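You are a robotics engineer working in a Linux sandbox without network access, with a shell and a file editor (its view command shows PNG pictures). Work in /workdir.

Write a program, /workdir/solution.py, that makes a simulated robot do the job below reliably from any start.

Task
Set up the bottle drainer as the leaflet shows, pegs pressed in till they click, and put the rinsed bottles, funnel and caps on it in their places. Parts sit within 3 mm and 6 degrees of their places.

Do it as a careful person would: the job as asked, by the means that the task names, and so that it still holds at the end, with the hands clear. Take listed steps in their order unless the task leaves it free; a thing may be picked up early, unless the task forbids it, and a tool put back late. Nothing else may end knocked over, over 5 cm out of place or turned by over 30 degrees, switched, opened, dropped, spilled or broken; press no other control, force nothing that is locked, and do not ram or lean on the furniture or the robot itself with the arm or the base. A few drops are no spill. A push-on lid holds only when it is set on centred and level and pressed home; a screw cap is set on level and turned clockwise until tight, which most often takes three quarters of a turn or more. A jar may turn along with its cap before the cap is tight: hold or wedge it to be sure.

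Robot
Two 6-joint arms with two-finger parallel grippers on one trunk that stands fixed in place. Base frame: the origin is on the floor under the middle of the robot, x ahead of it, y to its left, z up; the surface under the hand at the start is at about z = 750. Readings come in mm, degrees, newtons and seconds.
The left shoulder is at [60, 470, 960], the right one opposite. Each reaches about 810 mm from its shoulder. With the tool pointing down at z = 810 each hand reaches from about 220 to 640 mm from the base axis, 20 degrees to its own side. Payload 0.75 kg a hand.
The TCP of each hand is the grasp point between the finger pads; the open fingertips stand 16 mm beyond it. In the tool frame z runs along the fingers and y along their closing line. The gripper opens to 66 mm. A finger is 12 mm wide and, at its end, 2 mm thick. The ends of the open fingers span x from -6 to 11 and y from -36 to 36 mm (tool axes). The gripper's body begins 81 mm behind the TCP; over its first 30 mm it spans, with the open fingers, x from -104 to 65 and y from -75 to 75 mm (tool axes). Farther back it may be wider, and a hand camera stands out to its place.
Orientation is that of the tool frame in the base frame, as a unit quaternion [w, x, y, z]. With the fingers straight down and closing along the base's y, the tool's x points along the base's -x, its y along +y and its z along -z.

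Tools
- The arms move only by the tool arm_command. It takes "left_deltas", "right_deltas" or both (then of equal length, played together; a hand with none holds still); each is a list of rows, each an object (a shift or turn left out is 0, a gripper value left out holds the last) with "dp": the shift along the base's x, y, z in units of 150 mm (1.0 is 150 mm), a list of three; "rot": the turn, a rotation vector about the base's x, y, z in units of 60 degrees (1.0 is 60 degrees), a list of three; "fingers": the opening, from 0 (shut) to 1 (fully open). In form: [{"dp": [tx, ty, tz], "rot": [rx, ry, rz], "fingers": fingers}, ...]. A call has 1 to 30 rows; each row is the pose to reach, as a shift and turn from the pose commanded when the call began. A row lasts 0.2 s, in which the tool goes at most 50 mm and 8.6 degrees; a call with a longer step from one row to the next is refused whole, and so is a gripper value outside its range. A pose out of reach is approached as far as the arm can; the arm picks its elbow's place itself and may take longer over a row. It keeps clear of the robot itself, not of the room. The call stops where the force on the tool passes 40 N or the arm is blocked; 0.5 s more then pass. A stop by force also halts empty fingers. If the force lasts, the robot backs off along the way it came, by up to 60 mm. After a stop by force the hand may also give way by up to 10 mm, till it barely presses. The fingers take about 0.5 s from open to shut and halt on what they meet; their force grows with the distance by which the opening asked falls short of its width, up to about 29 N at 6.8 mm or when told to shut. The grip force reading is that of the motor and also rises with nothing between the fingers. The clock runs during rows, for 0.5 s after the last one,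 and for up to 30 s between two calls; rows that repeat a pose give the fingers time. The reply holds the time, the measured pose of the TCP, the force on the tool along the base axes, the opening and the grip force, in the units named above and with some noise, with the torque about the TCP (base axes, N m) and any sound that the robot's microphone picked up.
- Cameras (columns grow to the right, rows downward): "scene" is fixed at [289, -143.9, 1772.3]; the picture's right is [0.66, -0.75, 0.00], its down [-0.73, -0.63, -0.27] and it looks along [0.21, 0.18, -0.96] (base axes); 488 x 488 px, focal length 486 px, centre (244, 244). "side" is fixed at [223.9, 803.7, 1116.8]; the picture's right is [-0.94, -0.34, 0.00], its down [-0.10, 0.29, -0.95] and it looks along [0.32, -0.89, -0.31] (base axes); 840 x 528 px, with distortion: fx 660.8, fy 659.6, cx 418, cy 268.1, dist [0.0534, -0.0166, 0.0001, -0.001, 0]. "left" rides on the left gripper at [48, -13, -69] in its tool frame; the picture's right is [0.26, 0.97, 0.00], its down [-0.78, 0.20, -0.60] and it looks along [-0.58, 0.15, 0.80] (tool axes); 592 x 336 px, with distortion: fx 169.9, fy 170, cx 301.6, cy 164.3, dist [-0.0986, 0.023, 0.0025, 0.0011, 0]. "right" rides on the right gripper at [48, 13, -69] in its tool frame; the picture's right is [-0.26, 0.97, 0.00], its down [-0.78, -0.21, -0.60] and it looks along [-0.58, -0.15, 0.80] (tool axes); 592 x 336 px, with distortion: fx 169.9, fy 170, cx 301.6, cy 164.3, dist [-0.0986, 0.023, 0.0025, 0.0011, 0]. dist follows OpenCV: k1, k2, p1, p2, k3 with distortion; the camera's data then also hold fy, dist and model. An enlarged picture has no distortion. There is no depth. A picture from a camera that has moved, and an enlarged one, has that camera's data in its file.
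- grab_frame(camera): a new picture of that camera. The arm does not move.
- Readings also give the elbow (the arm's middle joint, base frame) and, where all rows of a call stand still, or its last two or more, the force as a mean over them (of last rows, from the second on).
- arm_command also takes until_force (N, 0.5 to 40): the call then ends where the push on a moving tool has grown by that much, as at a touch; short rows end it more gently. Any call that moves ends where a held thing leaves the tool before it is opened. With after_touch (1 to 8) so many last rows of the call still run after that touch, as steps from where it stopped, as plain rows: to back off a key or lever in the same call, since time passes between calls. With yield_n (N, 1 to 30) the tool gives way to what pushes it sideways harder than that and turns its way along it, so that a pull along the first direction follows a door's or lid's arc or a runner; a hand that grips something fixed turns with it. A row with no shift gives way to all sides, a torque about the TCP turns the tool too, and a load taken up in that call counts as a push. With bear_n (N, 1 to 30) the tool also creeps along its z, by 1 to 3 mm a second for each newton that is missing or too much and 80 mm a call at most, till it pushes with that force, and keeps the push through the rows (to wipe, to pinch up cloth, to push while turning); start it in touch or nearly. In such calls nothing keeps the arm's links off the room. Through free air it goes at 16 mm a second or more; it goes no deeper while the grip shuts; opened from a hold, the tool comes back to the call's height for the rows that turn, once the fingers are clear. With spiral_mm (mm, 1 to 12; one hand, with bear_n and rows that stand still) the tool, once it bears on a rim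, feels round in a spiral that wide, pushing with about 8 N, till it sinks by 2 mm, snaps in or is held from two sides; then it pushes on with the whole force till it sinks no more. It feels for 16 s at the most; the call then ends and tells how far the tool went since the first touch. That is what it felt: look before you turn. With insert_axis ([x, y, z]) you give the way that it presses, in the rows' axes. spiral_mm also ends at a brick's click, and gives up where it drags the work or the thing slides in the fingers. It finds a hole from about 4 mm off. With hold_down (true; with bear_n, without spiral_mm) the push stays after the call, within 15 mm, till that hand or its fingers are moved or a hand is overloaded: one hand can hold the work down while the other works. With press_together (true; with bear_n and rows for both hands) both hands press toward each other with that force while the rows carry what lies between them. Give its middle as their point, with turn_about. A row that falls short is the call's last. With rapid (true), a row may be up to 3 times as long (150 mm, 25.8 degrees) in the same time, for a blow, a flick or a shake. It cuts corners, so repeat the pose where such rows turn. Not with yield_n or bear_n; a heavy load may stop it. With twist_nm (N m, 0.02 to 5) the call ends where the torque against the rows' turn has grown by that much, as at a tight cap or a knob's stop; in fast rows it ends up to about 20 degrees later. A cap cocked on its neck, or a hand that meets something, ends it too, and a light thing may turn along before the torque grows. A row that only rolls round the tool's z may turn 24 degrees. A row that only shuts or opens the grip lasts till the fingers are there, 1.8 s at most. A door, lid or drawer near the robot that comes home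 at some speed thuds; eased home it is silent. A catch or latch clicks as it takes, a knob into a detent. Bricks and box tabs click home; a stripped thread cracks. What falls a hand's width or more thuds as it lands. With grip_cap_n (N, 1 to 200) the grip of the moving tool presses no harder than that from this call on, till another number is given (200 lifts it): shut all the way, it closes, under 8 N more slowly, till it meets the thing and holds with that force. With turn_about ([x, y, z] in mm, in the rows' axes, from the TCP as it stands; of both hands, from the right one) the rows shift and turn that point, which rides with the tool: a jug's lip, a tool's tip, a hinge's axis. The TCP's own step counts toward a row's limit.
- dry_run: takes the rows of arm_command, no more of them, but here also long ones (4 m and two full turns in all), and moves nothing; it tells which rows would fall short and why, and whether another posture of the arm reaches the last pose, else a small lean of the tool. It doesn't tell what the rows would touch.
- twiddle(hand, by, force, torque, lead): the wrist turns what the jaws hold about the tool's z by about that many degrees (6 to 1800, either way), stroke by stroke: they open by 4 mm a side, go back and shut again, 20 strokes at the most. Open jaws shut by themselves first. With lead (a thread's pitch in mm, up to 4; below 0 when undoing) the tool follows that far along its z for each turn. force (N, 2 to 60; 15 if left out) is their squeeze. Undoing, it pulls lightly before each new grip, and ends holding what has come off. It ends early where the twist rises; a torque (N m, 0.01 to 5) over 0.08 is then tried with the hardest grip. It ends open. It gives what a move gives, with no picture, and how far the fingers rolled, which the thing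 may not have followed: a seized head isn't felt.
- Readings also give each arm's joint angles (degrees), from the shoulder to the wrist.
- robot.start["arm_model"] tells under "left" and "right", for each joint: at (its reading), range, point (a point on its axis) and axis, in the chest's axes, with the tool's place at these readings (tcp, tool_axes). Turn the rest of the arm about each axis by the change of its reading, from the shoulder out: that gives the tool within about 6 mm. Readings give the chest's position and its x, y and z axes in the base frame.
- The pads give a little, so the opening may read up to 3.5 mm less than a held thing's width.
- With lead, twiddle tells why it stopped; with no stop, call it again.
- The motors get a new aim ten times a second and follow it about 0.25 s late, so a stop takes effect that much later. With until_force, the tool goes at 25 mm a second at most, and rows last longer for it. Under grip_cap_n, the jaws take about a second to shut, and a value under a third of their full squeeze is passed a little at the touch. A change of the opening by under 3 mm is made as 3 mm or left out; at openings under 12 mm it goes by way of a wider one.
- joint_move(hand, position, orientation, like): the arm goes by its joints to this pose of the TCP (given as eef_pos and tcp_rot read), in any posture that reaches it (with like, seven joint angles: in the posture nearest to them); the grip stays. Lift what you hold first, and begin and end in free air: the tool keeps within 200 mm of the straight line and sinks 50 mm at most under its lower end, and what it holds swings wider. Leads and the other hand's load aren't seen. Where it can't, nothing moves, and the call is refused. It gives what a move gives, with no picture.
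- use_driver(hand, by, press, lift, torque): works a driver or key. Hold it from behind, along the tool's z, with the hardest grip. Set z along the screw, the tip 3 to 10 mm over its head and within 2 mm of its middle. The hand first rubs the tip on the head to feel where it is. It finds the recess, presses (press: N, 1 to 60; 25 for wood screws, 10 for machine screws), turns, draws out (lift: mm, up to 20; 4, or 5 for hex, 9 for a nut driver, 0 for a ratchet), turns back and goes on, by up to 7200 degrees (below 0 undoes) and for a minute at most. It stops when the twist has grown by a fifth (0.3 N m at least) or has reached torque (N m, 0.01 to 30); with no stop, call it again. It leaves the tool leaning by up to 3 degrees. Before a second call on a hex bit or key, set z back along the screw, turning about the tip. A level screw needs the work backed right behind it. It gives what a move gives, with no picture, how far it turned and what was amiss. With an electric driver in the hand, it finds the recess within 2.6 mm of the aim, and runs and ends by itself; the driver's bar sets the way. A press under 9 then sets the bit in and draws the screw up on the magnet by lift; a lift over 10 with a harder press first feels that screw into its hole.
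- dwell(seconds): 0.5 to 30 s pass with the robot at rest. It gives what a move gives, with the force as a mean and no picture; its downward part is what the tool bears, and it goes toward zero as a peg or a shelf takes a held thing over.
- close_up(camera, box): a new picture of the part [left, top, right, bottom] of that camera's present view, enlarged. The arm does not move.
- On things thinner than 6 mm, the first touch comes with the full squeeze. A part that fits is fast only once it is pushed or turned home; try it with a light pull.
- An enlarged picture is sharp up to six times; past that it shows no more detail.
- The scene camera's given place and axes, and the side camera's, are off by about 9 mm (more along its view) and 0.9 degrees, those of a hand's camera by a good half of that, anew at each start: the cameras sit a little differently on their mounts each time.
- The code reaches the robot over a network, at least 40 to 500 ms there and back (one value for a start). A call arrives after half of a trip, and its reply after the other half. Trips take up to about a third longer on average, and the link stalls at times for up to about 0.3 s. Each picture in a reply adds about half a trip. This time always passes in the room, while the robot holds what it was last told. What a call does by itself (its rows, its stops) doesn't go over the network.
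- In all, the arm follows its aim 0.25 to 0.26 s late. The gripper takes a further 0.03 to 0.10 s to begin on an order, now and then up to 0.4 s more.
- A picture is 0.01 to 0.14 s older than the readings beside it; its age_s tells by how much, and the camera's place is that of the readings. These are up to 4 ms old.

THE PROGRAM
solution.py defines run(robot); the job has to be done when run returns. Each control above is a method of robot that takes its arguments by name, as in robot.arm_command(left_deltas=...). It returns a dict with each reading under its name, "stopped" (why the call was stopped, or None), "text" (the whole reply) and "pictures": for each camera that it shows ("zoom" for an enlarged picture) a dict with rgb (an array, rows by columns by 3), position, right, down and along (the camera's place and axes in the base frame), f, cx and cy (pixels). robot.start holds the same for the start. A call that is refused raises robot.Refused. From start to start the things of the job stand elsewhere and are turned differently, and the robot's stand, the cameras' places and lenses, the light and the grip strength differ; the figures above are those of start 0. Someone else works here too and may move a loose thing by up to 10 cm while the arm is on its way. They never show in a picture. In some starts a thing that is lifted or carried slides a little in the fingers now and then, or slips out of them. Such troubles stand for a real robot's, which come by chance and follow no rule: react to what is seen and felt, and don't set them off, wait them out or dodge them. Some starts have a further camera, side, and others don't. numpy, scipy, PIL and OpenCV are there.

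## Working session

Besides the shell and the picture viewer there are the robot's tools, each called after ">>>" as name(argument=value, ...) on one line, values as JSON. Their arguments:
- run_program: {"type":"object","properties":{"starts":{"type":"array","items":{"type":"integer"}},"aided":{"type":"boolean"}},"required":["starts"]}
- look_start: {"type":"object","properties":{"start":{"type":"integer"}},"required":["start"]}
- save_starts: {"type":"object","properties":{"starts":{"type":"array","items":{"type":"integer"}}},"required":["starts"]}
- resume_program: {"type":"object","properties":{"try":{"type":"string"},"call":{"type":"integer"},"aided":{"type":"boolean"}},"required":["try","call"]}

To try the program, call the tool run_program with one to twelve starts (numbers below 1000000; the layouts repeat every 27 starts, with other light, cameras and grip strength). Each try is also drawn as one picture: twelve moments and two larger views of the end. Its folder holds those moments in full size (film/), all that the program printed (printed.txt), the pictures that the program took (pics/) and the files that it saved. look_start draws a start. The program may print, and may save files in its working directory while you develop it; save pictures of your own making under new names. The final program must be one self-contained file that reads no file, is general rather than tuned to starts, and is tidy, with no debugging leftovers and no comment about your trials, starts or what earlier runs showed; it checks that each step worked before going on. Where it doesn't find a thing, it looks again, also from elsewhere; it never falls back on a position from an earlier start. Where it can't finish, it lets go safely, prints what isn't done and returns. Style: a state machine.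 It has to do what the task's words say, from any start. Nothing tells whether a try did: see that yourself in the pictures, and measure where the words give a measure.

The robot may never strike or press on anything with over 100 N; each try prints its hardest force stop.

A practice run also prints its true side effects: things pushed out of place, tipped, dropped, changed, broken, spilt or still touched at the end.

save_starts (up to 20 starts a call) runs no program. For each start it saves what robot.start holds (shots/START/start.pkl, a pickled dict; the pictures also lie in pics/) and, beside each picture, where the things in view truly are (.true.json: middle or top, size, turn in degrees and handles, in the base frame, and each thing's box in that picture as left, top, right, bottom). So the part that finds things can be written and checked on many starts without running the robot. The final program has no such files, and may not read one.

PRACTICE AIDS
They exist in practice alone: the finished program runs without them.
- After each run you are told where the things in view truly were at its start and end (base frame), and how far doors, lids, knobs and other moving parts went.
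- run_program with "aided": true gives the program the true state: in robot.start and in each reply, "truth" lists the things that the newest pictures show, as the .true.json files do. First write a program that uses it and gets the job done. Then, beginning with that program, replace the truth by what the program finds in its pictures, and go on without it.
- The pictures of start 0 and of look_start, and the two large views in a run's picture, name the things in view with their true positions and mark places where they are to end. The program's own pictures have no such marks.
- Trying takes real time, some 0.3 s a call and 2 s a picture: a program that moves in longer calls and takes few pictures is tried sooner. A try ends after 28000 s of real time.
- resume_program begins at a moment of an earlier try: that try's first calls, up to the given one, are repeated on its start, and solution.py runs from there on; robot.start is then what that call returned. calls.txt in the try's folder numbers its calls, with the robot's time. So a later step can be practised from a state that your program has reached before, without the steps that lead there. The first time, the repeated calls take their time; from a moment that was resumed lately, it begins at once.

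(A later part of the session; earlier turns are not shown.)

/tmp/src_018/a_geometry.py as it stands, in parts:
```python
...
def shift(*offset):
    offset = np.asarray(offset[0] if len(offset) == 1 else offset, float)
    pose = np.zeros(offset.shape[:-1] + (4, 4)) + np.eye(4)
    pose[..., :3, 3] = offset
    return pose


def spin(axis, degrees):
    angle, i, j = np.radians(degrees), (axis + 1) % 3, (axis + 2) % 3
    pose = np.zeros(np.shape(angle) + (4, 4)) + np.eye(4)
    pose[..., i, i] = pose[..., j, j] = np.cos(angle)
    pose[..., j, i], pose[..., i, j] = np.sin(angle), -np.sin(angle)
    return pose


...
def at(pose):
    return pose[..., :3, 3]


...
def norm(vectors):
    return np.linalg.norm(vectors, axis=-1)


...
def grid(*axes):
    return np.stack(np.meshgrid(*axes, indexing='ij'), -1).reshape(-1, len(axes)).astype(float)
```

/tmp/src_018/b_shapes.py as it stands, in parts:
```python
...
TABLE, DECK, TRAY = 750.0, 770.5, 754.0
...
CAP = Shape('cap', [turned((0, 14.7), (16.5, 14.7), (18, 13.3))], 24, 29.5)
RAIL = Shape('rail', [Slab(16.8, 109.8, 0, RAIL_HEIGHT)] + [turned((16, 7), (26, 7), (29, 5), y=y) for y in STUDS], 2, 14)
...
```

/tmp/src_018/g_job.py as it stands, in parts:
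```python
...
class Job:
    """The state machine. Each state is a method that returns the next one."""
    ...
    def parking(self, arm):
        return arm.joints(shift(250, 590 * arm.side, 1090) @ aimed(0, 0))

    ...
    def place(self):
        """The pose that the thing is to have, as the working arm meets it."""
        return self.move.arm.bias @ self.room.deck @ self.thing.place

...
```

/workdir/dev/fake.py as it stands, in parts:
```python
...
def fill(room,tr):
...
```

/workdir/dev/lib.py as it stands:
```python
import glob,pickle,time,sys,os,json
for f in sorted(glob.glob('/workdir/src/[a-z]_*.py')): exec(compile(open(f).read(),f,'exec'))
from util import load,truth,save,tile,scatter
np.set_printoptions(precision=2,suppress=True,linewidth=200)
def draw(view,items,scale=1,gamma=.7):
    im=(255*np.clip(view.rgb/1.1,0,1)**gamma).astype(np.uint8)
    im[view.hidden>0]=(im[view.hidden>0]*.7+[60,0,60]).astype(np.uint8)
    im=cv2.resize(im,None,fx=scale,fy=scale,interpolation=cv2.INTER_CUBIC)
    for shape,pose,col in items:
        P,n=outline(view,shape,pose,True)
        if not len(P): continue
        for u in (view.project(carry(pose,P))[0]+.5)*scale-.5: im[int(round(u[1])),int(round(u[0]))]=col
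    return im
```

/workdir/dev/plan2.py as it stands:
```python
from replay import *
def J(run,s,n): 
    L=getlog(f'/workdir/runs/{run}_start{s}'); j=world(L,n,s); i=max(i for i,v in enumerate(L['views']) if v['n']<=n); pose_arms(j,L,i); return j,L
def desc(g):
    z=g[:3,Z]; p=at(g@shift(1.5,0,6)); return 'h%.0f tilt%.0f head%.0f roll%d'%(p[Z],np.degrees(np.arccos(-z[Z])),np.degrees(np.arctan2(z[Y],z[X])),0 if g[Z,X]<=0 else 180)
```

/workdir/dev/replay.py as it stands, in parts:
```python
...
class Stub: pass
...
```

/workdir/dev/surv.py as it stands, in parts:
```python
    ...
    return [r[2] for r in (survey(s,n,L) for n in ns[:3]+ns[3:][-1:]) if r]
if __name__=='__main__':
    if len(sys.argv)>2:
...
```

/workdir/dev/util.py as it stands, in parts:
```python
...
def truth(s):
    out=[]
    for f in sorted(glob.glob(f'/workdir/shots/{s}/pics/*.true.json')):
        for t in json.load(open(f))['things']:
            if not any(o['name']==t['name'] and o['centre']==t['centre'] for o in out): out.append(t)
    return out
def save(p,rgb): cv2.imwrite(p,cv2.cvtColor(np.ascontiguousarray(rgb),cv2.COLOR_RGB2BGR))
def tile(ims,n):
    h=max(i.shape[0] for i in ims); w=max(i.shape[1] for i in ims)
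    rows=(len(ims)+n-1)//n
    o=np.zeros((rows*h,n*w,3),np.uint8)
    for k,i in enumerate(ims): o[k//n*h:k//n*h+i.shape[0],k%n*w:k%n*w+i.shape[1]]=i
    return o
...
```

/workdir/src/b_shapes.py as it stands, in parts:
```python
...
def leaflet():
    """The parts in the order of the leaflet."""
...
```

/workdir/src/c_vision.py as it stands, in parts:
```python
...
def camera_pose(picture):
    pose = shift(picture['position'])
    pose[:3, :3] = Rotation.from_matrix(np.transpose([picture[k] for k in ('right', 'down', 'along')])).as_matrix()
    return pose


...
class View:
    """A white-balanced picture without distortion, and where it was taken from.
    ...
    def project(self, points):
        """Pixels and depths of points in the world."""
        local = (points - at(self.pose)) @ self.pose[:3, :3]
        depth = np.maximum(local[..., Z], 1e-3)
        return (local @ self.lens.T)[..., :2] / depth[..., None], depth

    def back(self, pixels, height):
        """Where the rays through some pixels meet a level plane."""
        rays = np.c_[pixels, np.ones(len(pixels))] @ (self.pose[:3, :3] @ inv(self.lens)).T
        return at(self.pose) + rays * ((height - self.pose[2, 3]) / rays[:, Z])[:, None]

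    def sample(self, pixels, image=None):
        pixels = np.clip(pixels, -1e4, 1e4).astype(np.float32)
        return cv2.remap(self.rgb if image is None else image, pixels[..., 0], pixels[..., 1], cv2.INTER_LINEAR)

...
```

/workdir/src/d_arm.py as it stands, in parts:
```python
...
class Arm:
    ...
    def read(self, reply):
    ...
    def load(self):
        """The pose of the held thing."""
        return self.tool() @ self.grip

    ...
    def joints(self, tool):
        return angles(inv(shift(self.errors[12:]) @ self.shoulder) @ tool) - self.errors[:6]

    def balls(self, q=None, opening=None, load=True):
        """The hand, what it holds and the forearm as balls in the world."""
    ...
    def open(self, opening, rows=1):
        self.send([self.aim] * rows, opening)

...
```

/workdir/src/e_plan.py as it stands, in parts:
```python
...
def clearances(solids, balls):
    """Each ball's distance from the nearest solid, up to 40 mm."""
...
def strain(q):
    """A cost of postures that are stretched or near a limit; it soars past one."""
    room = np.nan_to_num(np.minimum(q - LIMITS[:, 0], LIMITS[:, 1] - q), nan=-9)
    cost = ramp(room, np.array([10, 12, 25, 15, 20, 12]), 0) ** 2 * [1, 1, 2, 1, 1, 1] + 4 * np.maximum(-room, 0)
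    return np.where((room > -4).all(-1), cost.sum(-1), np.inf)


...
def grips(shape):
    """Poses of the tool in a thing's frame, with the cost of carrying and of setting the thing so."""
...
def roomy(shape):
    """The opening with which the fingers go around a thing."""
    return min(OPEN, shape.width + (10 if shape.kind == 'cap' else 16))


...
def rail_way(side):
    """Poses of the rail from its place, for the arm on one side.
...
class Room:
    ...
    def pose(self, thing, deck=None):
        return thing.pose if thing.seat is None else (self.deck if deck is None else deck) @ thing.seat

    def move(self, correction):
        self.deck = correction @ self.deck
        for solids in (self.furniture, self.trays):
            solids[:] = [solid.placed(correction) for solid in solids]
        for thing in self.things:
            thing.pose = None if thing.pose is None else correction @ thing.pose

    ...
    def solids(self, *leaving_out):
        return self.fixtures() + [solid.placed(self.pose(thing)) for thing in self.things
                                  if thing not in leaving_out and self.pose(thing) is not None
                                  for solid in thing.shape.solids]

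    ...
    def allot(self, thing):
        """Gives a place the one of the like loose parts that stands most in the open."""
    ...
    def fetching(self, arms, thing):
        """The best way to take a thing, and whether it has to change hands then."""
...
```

```bash
cd /workdir/dev; grep "found" ../runs/018_start2/trace.txt | cut -c1-300 | sed -n '1p;2p'; python - <<'EOF'
from plan2 import *
j,L=J('018',2,441); t=[t for t in j.room.things if t.name=='orange bottle'][0]; print(t.pose, j.room.centre)
poses,c,_=grips(t.shape); arm=j.left; sol=j.room.solids(t)
for p in poses:
  for T in t.shape.turns:
    tool=t.pose@T@p; ways=np.stack([tool@shift(0,0,-45),tool,shift(0,0,30)@tool]); q=arm.joints(ways)
    if tool[2,2]<-.3 and np.isfinite(q).all():
        g=clearances(sol,arm.balls(q,roomy(t.shape),load=False)); print(desc(T@p),q[1].round(),strain(q).max().round(1),g.min().round(1))
EOF
```

```text
[8 10]   found cap rail[ 321 -250  776] funnel[428 276 787] green bottle[416 349 771] pink bottle[410 423 772] purple bottle[266 263 770] orange bottle[260 338 770] yellow bottle[255 413 770] cap 1[ 253 -344  763] cap 2[ 258 -152  763] cap 3[ 255 -248  763] cap 4[ 256 -200  763] cap 5[ 254 -296  763
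[439 760]   found orange bottle[291 344 770] yellow bottle[286 419 770] cap 1[ 275 -291  763] cap 2[ 273 -340  763] cap 3[ 277 -243  763] cap 4[ 281 -147  763] cap 5[ 279 -195  763]
[[  0.    -0.06  -1.   333.21]
 [ -0.     1.    -0.06 346.13]
 [  1.     0.     0.   769.75]
 [  0.     0.     0.     1.  ]] [366.5   48.35]
h70 tilt35 head-175 roll0 [-76.  35. 162. 115.  60. -23.] inf -108.0
h70 tilt35 head-175 roll180 [-75.  34. 162. 116.  60. 157.] inf -47.0
h70 tilt45 head-175 roll0 [-66.  24. 164. 122.  48. -14.] inf -81.1
h70 tilt45 head-175 roll180 [-65.  23. 164. 123.  47. 167.] inf -41.3
h70 tilt55 head-175 roll0 [-56.  15. 163. 126.  32.  -3.] inf -54.5
h70 tilt55 head-175 roll180 [-55.  14. 163. 125.  32. 178.] inf -36.0
h71 tilt65 head-175 roll0 [-46.   9. 160. 119.  17.  14.] 11.1 -29.1
h71 tilt65 head-175 roll180 [ -46.    8.  160.  118.   16. -164.] 9.7 -25.3
h71 tilt75 head-175 roll0 [-38.   7. 155.  61.   6.  80.] inf -5.6
h71 tilt75 head-175 roll180 [-38.   6. 155.  58.   6. -96.] inf -12.2
h71 tilt90 head-175 roll0 [-29.   9. 147. -11.  20. 160.] 1.1 2.7
h71 tilt90 head-175 roll180 [-29.   9. 146. -11.  21. -20.] 0.9 2.7
h58 tilt35 head-175 roll0 [-71.  35. 162. 119.  61. -22.] inf -101.6
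h58 tilt35 head-175 roll180 [-70.  34. 162. 120.  60. 159.] inf -47.0
h58 tilt45 head-175 roll0 [-62.  24. 163. 126.  47. -13.] inf -81.1
h58 tilt45 head-175 roll180 [-61.  23. 163. 126.  47. 168.] inf -29.3
h58 tilt55 head-175 roll0 [-52.  15. 162. 128.  32.  -2.] inf -54.5
h58 tilt55 head-175 roll180 [-51.  14. 161. 128.  31. 179.] inf -24.0
h59 tilt65 head-175 roll0 [-43.   9. 158. 120.  16.  16.] 6.0 -29.1
h59 tilt65 head-175 roll180 [ -43.    9.  158.  120.   15. -162.] 6.7 -15.9
h59 tilt75 head-175 roll0 [-36.   7. 154.  54.   6.  89.] inf -5.6
h59 tilt75 head-175 roll180 [-35.   7. 153.  51.   6. -87.] inf -5.0
h59 tilt90 head-175 roll0 [-28.  10. 145. -10.  22. 161.] 1.0 2.7
h59 tilt90 head-175 roll180 [-28.  10. 144. -10.  22. -19.] 0.6 2.7
h39 tilt35 head-175 roll0 [-63.  34. 161. 125.  61. -19.] inf -82.6
h39 tilt35 head-175 roll180 [-63.  33. 161. 125.  61. 162.] inf -47.1
h39 tilt45 head-175 roll0 [-55.  23. 161. 131.  47. -10.] inf -81.1
h39 tilt45 head-175 roll180 [-54.  23. 161. 131.  46. 171.] inf -24.4
h39 tilt55 head-175 roll0 [-47.  15. 159. 132.  30.   1.] 14.9 -54.6
h39 tilt55 head-175 roll180 [-46.  15. 159. 131.  29. 182.] inf -5.0
h40 tilt65 head-175 roll0 [-39.  10. 156. 121.  14.  19.] 11.8 -29.1
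h40 tilt65 head-175 roll180 [ -39.   10.  155.  120.   13. -159.] 12.4 1.6
h40 tilt75 head-175 roll0 [-33.   9. 151.  42.   6. 104.] inf -5.6
h40 tilt75 head-175 roll180 [-32.   9. 150.  39.   6. -72.] inf 1.8
h40 tilt90 head-175 roll0 [-26.  12. 141. -10.  23. 162.] 0.9 2.6
h40 tilt90 head-175 roll180 [-25.  12. 141. -10.  24. -17.] 0.4 2.6
h36 tilt70 head-175 roll0 [-35.   9. 153.  97.   7.  48.] inf -17.1
h36 tilt70 head-175 roll180 [ -35.    9.  152.   94.    7. -129.] inf 1.6
h36 tilt90 head-175 roll0 [-25.  12. 141. -10.  24. 163.] 0.9 2.6
h36 tilt90 head-175 roll180 [-25.  13. 140. -10.  24. -17.] 0.3 2.6
h36 tilt110 head-175 roll0 [-20.  21. 127. -15.  48. 172.] inf 1.6
h36 tilt110 head-175 roll180 [-19.  22. 126. -15.  48.  -8.] 0.0 1.6
h37 tilt125 head-175 roll0 [-17.  30. 116. -16.  65. 175.] inf 1.7
h37 tilt125 head-175 roll180 [-17.  31. 116. -16.  65.  -5.] 0.0 1.7
h48 tilt70 head-175 roll0 [-37.   9. 154. 100.   8.  42.] inf -17.1
h48 tilt70 head-175 roll180 [ -37.    9.  154.   98.    8. -135.] inf -0.0
h48 tilt90 head-175 roll0 [-27.  11. 143. -10.  23. 162.] 0.9 2.6
h48 tilt90 head-175 roll180 [-26.  11. 142. -10.  23. -18.] 0.5 2.6
h48 tilt110 head-175 roll0 [-21.  20. 129. -16.  47. 172.] inf 1.7
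h48 tilt110 head-175 roll180 [-20.  21. 129. -16.  47.  -8.] 0.0 1.7
h49 tilt125 head-175 roll0 [-18.  29. 119. -17.  63. 175.] inf 1.7
h49 tilt125 head-175 roll180 [-18.  30. 118. -17.  63.  -5.] 0.0 1.7
h71 tilt110 head-175 roll0 [-22.  18. 134. -17.  44. 172.] inf 1.7
h71 tilt110 head-175 roll180 [-22.  19. 133. -17.  44.  -8.] 0.0 1.7
h72 tilt140 head-175 roll0 [-17.  37. 114. -19.  76. 176.] inf 2.6
h72 tilt140 head-175 roll180 [-17.  37. 114. -19.  76.  -4.] 0.0 -13.9
```

```bash
cd /workdir/src; python - <<'EOF'
p='e_plan.py'; s=open(p).read()
s=s.replace("""        self.deck = correction @ self.deck
        for solids""","""        self.deck = correction @ self.deck
        self.centre = at(self.deck)[:2]
        for solids""")
open(p,'w').write(s)
EOF
cd ../dev; cat > plan3.py <<'EOF'
"""plans every layout from the truth; prints costs"""
from plan2 import *
from fake import *
import multiprocessing as mp
def setup(s):
    r=Stub(); r.start=load(s); j=Job(r); tr=truth(s); fill(j.room,tr); R=j.room
    f=[t for t in R.things if t.name=='funnel'][0].pose; rail=R.things[3].pose
    for t in R.things:
        if t.pose is None:
            off={'pink':(-8,149,17),'green':(-8,74,17),'yellow':(-163,149,15.5),'orange':(-163,74,15.5),'purple':(-163,-1,15.5)}.get(t.colour)
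            t.pose=f@shift(*off)@spin(Y,-90)@shift(0,0,-t.shape.top/2) if off else max([rail@shift(-66,y,0) for y in(96,48,0,-48,-96)],key=lambda p:min([norm(at(p)-at(o.pose)) for o in R.things if o.shape is CAP and o.pose is not None]+[99]))
    if R.deck[0,3]>550: R.deck=R.deck@shift(-38,0,0)
    for a in j.arms: a.q=j.parking(a)
    return j
def one(s):
    j=setup(s); R=j.room; out=[]; t0=time.time()
    for t in R.things:
        R.allot(t)
        try: m,p=R.fetching(j.arms,t); out.append('%.0f%s%s'%(m.cost,m.arm.name[0],'+'*int(p)))
        except Trouble: out.append('XX')
        t.seat,t.pose,t.slot=t.place,None,None
    return '%2d (%3.0f,%4.0f) '%(s,*at(R.deck)[:2])+' '.join('%-4s'%o for o in out)+' %.0fs'%(time.time()-t0)
if __name__=='__main__':
    print(' '*14+' '.join('%-4s'%(t.name[:1]+t.name.split()[1][:1] if 'peg' in t.name else t.name.replace('cap ','')[:4]) for t in leaflet()))
    with mp.Pool(2) as p: print('\n'.join(p.map(one,[int(a) for a in sys.argv[1:]] or range(27),1)))
EOF
export OMP_NUM_THREADS=1 OPENBLAS_NUM_THREADS=1; time python plan3.py
```

```text
              ll   ml   rl   rail ls   ms   rs   funn gree pink purp oran yell 1    2    3    4    5   
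 0 (519,   7) 3r+  1r   0r   1r   1r   0r   0r   4l   5l+  2l   2l   2l   3l+  3r   2r   1r   1r   0r   10s
 1 (413,   5) 0r   0r   0r   1r   0r   0r   0r   1l   4l+  2l   3l   4l   4l+  1r   1r   1r   1r   0r   10s
 2 (395,  50) 1l   0r   0r   0r   0r   0r   0r   1l   3l   4l   4l+  7l   4l+  1l   1r   1r   1r   0r   11s
 3 (447, -89) 0r   0r   0r   1r   0r   0r   0r   3l+  4l+  1l   3l+  2l   4l+  0r   1r   3r   1r   0r   10s
 4 (470, -36) 0r   0r   0r   1r   0r   0r   0r   4l   4l+  2l   3l   2l   4l+  1r   1r   1r   1r   0r   8s
 5 (399,  46) 1l   0r   0r   0r   0r   0r   0r   1l   3l   3l   3l+  5l   4l+  3r   1r   1r   1r   0r   11s
 6 (508,-140) 0r   0r   0r   1r   0r   0r   0r   3l+  5l+  3l+  3l+  3l+  4l+  1r   1r   1r   1r   0r   8s
 7 (417,  41) 1l   0r   0r   0r   0r   0r   0r   1l   4l   3l   3l   6l   4l+  1l   1r   1r   1r   0r   9s
 8 (398,   7) 0r   0r   0r   1r   0r   0r   0r   1l   4l+  2l   3l   4l   4l+  1r   1r   1r   1r   0r   11s
 9 (424, -36) 0r   0r   0r   1r   0r   0r   0r   3l   4l+  1l   3l   3l   4l+  3r   1r   1r   1r   1r   10s
10 (457,-155) 0r   0r   0r   1r   0r   0r   0r   1r   4l+  3l+  3l+  3l+  4l+  3r   1r   1r   1r   1r   10s
11 (497, -40) 1r   0r   0r   1r   0r   0r   0r   4l+  4l+  1l   3l+  2l   4l+  1r   1r   1r   1r   0r   8s
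12 (425, -47) 0r   0r   0r   1r   0r   0r   0r   3l+  4l+  1l   3l   3l   4l+  1r   1r   1r   1r   1r   10s
13 (427,  -9) 0r   0r   0r   1r   0r   0r   0r   2l   4l+  3l   3l   4l+  4l+  1r   1r   1r   1r   0r   9s
14 (461, -96) 0r   0r   0r   1r   0r   0r   0r   3l+  4l+  3l   4l+  3l   4l+  0r   1r   1r   1r   0r   10s
15 (553,-104) 1r   0r   0r   0r   0r   0r   0r   4l+  6l+  5l+  4l+  3l+  4l+  1r   1r   1r   1r   0r   7s
16 (513,  52) 3r+  2r   0r   12r  3r+  0r   0r   2l   4l+  2l   2l   3l   3l+  6r   2r   1r   1r   0r   13s
17 (501, -48) 1r   0r   0r   1r   0r   0r   0r   4l+  4l+  1l   3l+  2l   4l+  1r   1r   1r   1r   0r   8s
18 (395,-150) 0r   0r   0r   1r   0r   0r   0r   1r   4l+  3l+  3r   3l+  4l+  0r   1r   1r   1r   1r   10s
19 (561, -37) 3r+  1r   0r   1r   1r   0r   0r   7l+  5l+  2l   3l+  2l   4l+  2r   1r   1r   1r   0r   6s
20 (519,-100) 0r   0r   0r   1r   0r   0r   0r   3l+  4l+  3l+  4l+  3l+  4l+  0r   1r   1r   1r   0r   7s
21 (468,   5) 1r   0r   0r   1r   0r   0r   0r   3l   4l+  2l   3l   3l   4l+  1l   1r   1r   1r   0r   8s
22 (519, -49) 1r   0r   0r   1r   0r   0r   0r   5l+  5l+  2l   3l+  2l   4l+  1r   1r   1r   1r   0r   7s
23 (401,-101) 0r   0r   0r   1r   0r   0r   0r   2r   4l+  1l   3l+  3l   4l+  0r   1r   1r   1r   1r   10s
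24 (439,-110) 0r   0r   0r   1r   0r   0r   0r   3l+  4l+  2l   3l+  3l   4l+  0r   15r  1r   21r  1r   10s
25 (454, -85) 0r   0r   0r   1r   0r   0r   0r   3l+  4l+  1l   3l+  2l   4l+  0r   1r   1r   1r   0r   9s
26 (486,-107) 0r   0r   0r   1r   0r   0r   0r   3l+  4l+  3l+  3l+  3l+  4l+  21r  1r   XX   1r   0r   10s
real	2m8.908s
user	4m6.713s
sys	0m1.713s
```

```bash
cd /workdir/dev; python - <<'EOF'
from plan3 import *
for s in(24,26,0,6,10):
    j=setup(s); R=j.room; print(s,R.centre,[(at(t.pose)-[*R.centre,0]).round().tolist() for t in R.things if t.shape is CAP],sum(t['name']=='rinsed cap' for t in truth(s)),[(t['name'],t['centre'],t.get('size')) for t in truth(s) if 'basket' in t['name']])
j=setup(16); R=j.room
for t in R.things[:3]: t.seat,t.pose,t.slot=t.place,None,None
t=R.things[3]; poses=grips(RAIL)[0]; arm=j.right
for p in poses:
    for T in RAIL.turns:
        tools=np.array([R.deck@t.place@x@T@p for x in(np.eye(4),rail_way(-1)[-2])]); q=arm.joints(tools)
        if tools[0,0,2]>0: print(desc(T@p),q.round().tolist(),strain(q).round(1))
print(sorted({t['name'] for t in truth(26)}))
EOF
python - <<'EOF'
import sys; sys.path.insert(0,'/workdir/dev')
from util import *
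ims=[cv2.resize(load(s)['pictures']['scene']['rgb'],None,fx=1.3,fy=1.3) for s in(24,26)]
save('/workdir/v/log.png',tile(ims,2))
EOF
```

```text
24 [ 439. -110.] [[-134.0, -129.0, 750.0], [72.0, -188.0, 750.0], [-125.0, -199.0, 754.0], [73.0, -265.0, 750.0], [-124.0, -391.0, 754.0]] 5 []
26 [ 486. -107.] [[74.0, -181.0, 750.0], [-113.0, -192.0, 754.0], [75.0, -301.0, 750.0], [-104.0, -331.0, 754.0], [-104.0, -379.0, 754.0]] 5 []
0 [557.   4.] [[-137.0, -188.0, 754.0], [-156.0, -263.0, 754.0], [52.0, -335.0, 750.0], [-142.0, -340.0, 754.0], [-138.0, -388.0, 754.0]] 5 []
6 [ 508. -140.] [[51.0, -200.0, 750.0], [-125.0, -206.0, 754.0], [-122.0, -302.0, 754.0], [-120.0, -350.0, 754.0], [-118.0, -398.0, 754.0]] 5 []
10 [ 457. -155.] [[55.0, -175.0, 750.0], [-152.0, -213.0, 754.0], [-149.0, -261.0, 754.0], [-146.0, -355.0, 754.0], [-142.0, -405.0, 754.0]] 5 []
h27 tilt0 head0 roll0 [[54.0, nan, nan, nan, nan, nan], [51.0, nan, nan, nan, nan, nan]] [inf inf]
h27 tilt0 head0 roll180 [[54.0, nan, nan, nan, nan, nan], [51.0, nan, nan, nan, nan, nan]] [inf inf]
h27 tilt15 head0 roll0 [[58.0, nan, nan, nan, nan, nan], [55.0, nan, nan, nan, nan, nan]] [inf inf]
h27 tilt15 head0 roll180 [[58.0, nan, nan, nan, nan, nan], [55.0, nan, nan, nan, nan, nan]] [inf inf]
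h27 tilt25 head0 roll0 [[61.0, 71.0, 23.0, -23.0, 74.0, 66.0], [58.0, nan, nan, nan, nan, nan]] [inf inf]
h27 tilt25 head0 roll180 [[61.0, 70.0, 25.0, -23.0, 73.0, -114.0], [58.0, nan, nan, nan, nan, nan]] [inf inf]
h26 tilt35 head0 roll0 [[63.0, 65.0, 39.0, -35.0, 64.0, 77.0], [61.0, 73.0, 20.0, -24.0, 75.0, 65.0]] [7.7 inf]
h26 tilt35 head0 roll180 [[63.0, 65.0, 40.0, -35.0, 63.0, -103.0], [61.0, 71.0, 23.0, -25.0, 74.0, -114.0]] [3.7 inf]
h26 tilt45 head0 roll0 [[66.0, 64.0, 47.0, -49.0, 59.0, 89.0], [63.0, 66.0, 38.0, -37.0, 64.0, 77.0]] [ 1.9 15.1]
h26 tilt45 head0 roll180 [[66.0, 64.0, 47.0, -49.0, 59.0, -90.0], [63.0, 65.0, 39.0, -37.0, 64.0, -102.0]] [ 1.8 10.8]
['bottle drainer', 'cap rail', 'long peg', 'rinsed cap', 'rinsed green bottle', 'rinsed orange bottle', 'rinsed pink bottle', 'rinsed purple bottle', 'rinsed yellow bottle', 'small funnel']
```

View /workdir/v/log.png

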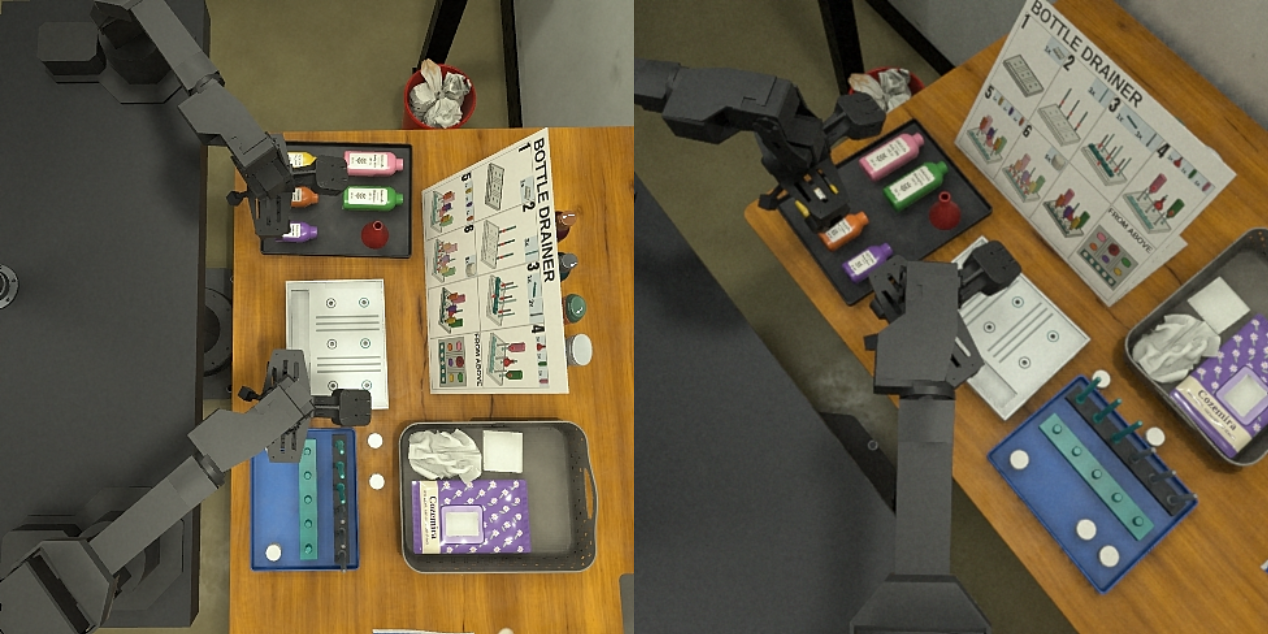

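```bash
cd /workdir/dev; python - <<'EOF'
from fake import *
ims=[]
for s in range(27):
    st=load(s); tr=truth(s); d=[t for t in tr if t['name']=='bottle drainer'][0]; c=np.array(d['centre'][:2])
    v=View(st['pictures']['scene'],camera_pose(st['pictures']['scene']),(212,212,192)); v.camera='scene'
    # shift by the funnel/rail box centre as a rough correction
    js=json.load(open(glob.glob(f'/workdir/shots/{s}/pics/*scene*.true.json')[0]))['things']; off=[]
    for t in js:
        if t['name'] in('rinsed cap','small funnel'):
            b=[t[k] for k in t if 'box' in k][0]; off.append(v.back(np.array([[(b[0]+b[2])/2-.5,(b[1]+b[3])/2-.5]]),t['centre'][2])[0]-t['centre'])
    v.pose[:3,3]-=np.median(off,0)
    xs,ys=np.arange(-280,200,2),np.arange(-480,480,2); P=grid(c[0]+xs,c[1]+ys,[TABLE]); im=v.sample(v.project(P)[0].reshape(len(xs),len(ys),2))
    h=cv2.cvtColor(im,cv2.COLOR_RGB2HSV); wood=(abs(h[...,0]-32)<7)&(h[...,1]>.55)
    col=wood[:,abs(ys)<200].mean(1); near=xs[np.argmax(col>.2)]; row=wood[(xs>-190)&(xs<150)].mean(0); left=ys[::-1][np.argmax(row[::-1]>.1)]
    P=grid(c[0]+xs,c[1]+np.arange(-400,-230,4),[TABLE+65]); h=cv2.cvtColor(v.sample(v.project(P)[0].reshape(len(xs),-1,2)),cv2.COLOR_RGB2HSV); w=((abs(h[...,0]-32)<7)&(h[...,1]>.5)).mean(1); bs=xs[(w>.3)&(xs<190)].max()
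    print(s,c,'near',near,'left',left,'basket',bs,'caps',[int(t['centre'][0]-c[0]) for t in tr if t['name']=='rinsed cap' and t['centre'][0]>c[0]])
EOF
```

```text
0 [557.   4.] near -228 left 456 basket 90 caps [52]
1 [413.   5.] near -236 left 446 basket 84 caps [45]
2 [395.  50.] near -220 left 444 basket 102 caps []
3 [447. -89.] near -212 left 432 basket 94 caps [61]Traceback (most recent call last):
  File "<stdin>", line 10, in <module>
IndexError: list index out of range
```

```bash
cd /workdir/dev; python - <<'EOF' 2>&1 | tail -25
from fake import *
np.seterr(all='ignore')
for s in range(4,27):
    st=load(s); tr=truth(s); d=[t for t in tr if t['name']=='bottle drainer'][0]; c=np.array(d['centre'][:2])
    v=View(st['pictures']['scene'],camera_pose(st['pictures']['scene']),(212,212,192)); v.camera='scene'
    fs=sorted(glob.glob(f'/workdir/shots/{s}/pics/*scene*.true.json')); js=json.load(open(fs[0]))['things']; off=[]
    for t in js:
        if t['name'] in('rinsed cap','small funnel','cap rail','bottle drainer'):
            b=[t[k] for k in t if 'box' in k]
            if b: b=b[0]; off.append(v.back(np.array([[(b[0]+b[2])/2-.5,(b[1]+b[3])/2-.5]]),t['centre'][2])[0]-t['centre'])
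    if off: v.pose[:3,3]-=np.median(off,0)
    xs,ys=np.arange(-280,200,2),np.arange(-480,480,2); P=grid(c[0]+xs,c[1]+ys,[TABLE]); im=v.sample(v.project(P)[0].reshape(len(xs),len(ys),2))
    h=cv2.cvtColor(im,cv2.COLOR_RGB2HSV); wood=(abs(h[...,0]-32)<7)&(h[...,1]>.55)
    col=wood[:,abs(ys)<200].mean(1); near=xs[np.argmax(col>.2)]; row=wood[(xs>-190)&(xs<150)].mean(0); left=ys[::-1][np.argmax(row[::-1]>.1)]
    P=grid(c[0]+xs,c[1]+np.arange(-400,-230,4),[TABLE+65]); h=cv2.cvtColor(v.sample(v.project(P)[0].reshape(len(xs),-1,2)),cv2.COLOR_RGB2HSV); w=((abs(h[...,0]-32)<7)&(h[...,1]>.5)).mean(1); bs=xs[(w>.3)&(xs<190)].max(initial=-1)
    print(s,c,len(off),'near',near,'left',left,'basket',bs,'caps',[int(t['centre'][0]-c[0]) for t in tr if t['name']=='rinsed cap' and t['centre'][0]>c[0]])
EOF
```

```text
4 [470. -36.] 7 near -240 left 426 basket 76 caps []
5 [399.  46.] 8 near -212 left 440 basket 94 caps []
6 [ 508. -140.] 8 near -224 left 436 basket 84 caps [51]
7 [417.  41.] 7 near -224 left 448 basket 72 caps [43]
8 [398.   7.] 8 near -220 left 452 basket 98 caps []
9 [424. -36.] 8 near -246 left 428 basket 70 caps [35]
10 [ 457. -155.] 8 near -228 left 464 basket 90 caps [55]
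11 [497. -40.] 7 near -218 left 444 basket 100 caps []
12 [425. -47.] 8 near -226 left 444 basket 58 caps []
13 [427.  -9.] 8 near -262 left 462 basket 70 caps []
14 [461. -96.] 8 near -230 left 456 basket 88 caps []
15 [ 591. -105.] 8 near -266 left 462 basket 52 caps []
16 [513.  52.] 8 near -236 left 456 basket 86 caps []
17 [501. -48.] 8 near -268 left 440 basket 40 caps [9, 10]
18 [ 395. -150.] 8 near -218 left 464 basket 102 caps []
19 [599. -36.] 8 near -262 left 440 basket 42 caps []
20 [ 519. -100.] 7 near -246 left 456 basket 70 caps [40]
21 [468.   5.] 7 near -242 left 462 basket 76 caps []
22 [557. -48.] 8 near -234 left 456 basket 92 caps []
23 [ 401. -101.] 8 near -222 left 450 basket 96 caps []
24 [ 439. -110.] 6 near -216 left 466 basket 110 caps [73, 72]
25 [454. -85.] 7 near -222 left 434 basket 92 caps []
26 [ 486. -107.] 8 near -208 left 458 basket 106 caps [75, 74]
```

```bash
cd /workdir/dev; python - <<'EOF' 2>&1 | tail -30
from fake import *
B=[90,84,102,94,76,94,84,72,98,70,90,100,58,70,88,52,86,40,102,42,70,76,92,96,110,92,106]
N=[-228,-236,-220,-212,-240,-212,-224,-224,-220,-246,-228,-218,-226,-262,-230,-266,-236,-268,-218,-262,-246,-242,-234,-222,-216,-222,-208]
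ims=[]
for s in range(27):
    tr=truth(s); g=lambda n:[t for t in tr if t['name']==n][0]; c=np.array(g('bottle drainer')['centre']); r=np.array(g('cap rail')['centre'])-c; f=np.array(g('small funnel')['centre'])-c
    print(s,'rail',r[:2],'yaw',g('cap rail')['yaw'],'basket-rail',B[s]-r[0],'near-rail',N[s]-r[0],'funnel',f[:2],'basket-funnel',B[s]-f[0],'caps-rail',[int(t['centre'][0]-c[0]-r[0]) for t in tr if t['name']=='rinsed cap' and t['centre'][0]>c[0]])
ims=[cv2.resize(load(s)['pictures']['scene']['rgb'],None,fx=1,fy=1) for s in(12,17,19)]
save('/workdir/v/log.png',tile(ims,3))
EOF
```

```text
0 rail [ -79. -288.] yaw -86.0 basket-rail 169.0 near-rail -149.0 funnel [ 64. 205.] basket-funnel 26.0 caps-rail [131]
1 rail [ -65. -295.] yaw -90.0 basket-rail 149.0 near-rail -171.0 funnel [ 44. 204.] basket-funnel 40.0 caps-rail [110]
2 rail [ -52. -296.] yaw -93.0 basket-rail 154.0 near-rail -168.0 funnel [ 66. 226.] basket-funnel 36.0 caps-rail []
3 rail [ -50. -303.] yaw -90.0 basket-rail 144.0 near-rail -162.0 funnel [ 67. 201.] basket-funnel 27.0 caps-rail [111]
4 rail [ -98. -313.] yaw -92.0 basket-rail 174.0 near-rail -142.0 funnel [ 41. 202.] basket-funnel 35.0 caps-rail []
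5 rail [ -60. -289.] yaw -93.0 basket-rail 154.0 near-rail -152.0 funnel [ 66. 219.] basket-funnel 28.0 caps-rail []
6 rail [ -56. -300.] yaw -88.0 basket-rail 140.0 near-rail -168.0 funnel [ 61. 205.] basket-funnel 23.0 caps-rail [107]
7 rail [ -67. -294.] yaw -91.0 basket-rail 139.0 near-rail -157.0 funnel [ 53. 205.] basket-funnel 19.0 caps-rail [110]
8 rail [ -26. -310.] yaw -89.0 basket-rail 124.0 near-rail -194.0 funnel [ 62. 201.] basket-funnel 36.0 caps-rail []
9 rail [ -96. -310.] yaw -87.0 basket-rail 166.0 near-rail -150.0 funnel [ 37. 201.] basket-funnel 33.0 caps-rail [131]
10 rail [ -81. -306.] yaw -87.0 basket-rail 171.0 near-rail -147.0 funnel [ 50. 213.] basket-funnel 40.0 caps-rail [136]
11 rail [ -54. -302.] yaw -88.0 basket-rail 154.0 near-rail -164.0 funnel [ 80. 213.] basket-funnel 20.0 caps-rail []
12 rail [ -89. -308.] yaw -89.0 basket-rail 147.0 near-rail -137.0 funnel [ 48. 203.] basket-funnel 10.0 caps-rail []
13 rail [ -61. -285.] yaw -90.0 basket-rail 131.0 near-rail -201.0 funnel [ 35. 228.] basket-funnel 35.0 caps-rail []
14 rail [ -65. -294.] yaw -92.0 basket-rail 153.0 near-rail -165.0 funnel [ 49. 211.] basket-funnel 39.0 caps-rail []
15 rail [ -71. -297.] yaw -88.0 basket-rail 123.0 near-rail -195.0 funnel [ 34. 198.] basket-funnel 18.0 caps-rail []
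16 rail [ -42. -299.] yaw -94.0 basket-rail 128.0 near-rail -194.0 funnel [ 61. 229.] basket-funnel 25.0 caps-rail []
17 rail [-103. -292.] yaw -90.0 basket-rail 143.0 near-rail -165.0 funnel [ 24. 214.] basket-funnel 16.0 caps-rail [112, 113]
18 rail [ -32. -299.] yaw -88.0 basket-rail 134.0 near-rail -186.0 funnel [ 65. 208.] basket-funnel 37.0 caps-rail []
19 rail [-125. -308.] yaw -93.0 basket-rail 167.0 near-rail -137.0 funnel [ 28. 211.] basket-funnel 14.0 caps-rail []
20 rail [ -71. -290.] yaw -90.0 basket-rail 141.0 near-rail -175.0 funnel [ 35. 217.] basket-funnel 35.0 caps-rail [111]
21 rail [ -83. -307.] yaw -84.0 basket-rail 159.0 near-rail -159.0 funnel [ 42. 203.] basket-funnel 34.0 caps-rail []
22 rail [ -80. -290.] yaw -85.0 basket-rail 172.0 near-rail -154.0 funnel [ 52. 208.] basket-funnel 40.0 caps-rail []
23 rail [ -62. -289.] yaw -91.0 basket-rail 158.0 near-rail -160.0 funnel [ 69. 204.] basket-funnel 27.0 caps-rail []
24 rail [ -59. -294.] yaw -90.0 basket-rail 169.0 near-rail -157.0 funnel [ 84. 225.] basket-funnel 26.0 caps-rail [132, 131]
25 rail [ -72. -316.] yaw -88.0 basket-rail 164.0 near-rail -150.0 funnel [ 72. 206.] basket-funnel 20.0 caps-rail []
26 rail [ -38. -283.] yaw -90.0 basket-rail 144.0 near-rail -170.0 funnel [ 72. 213.] basket-funnel 34.0 caps-rail [113, 112]
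```

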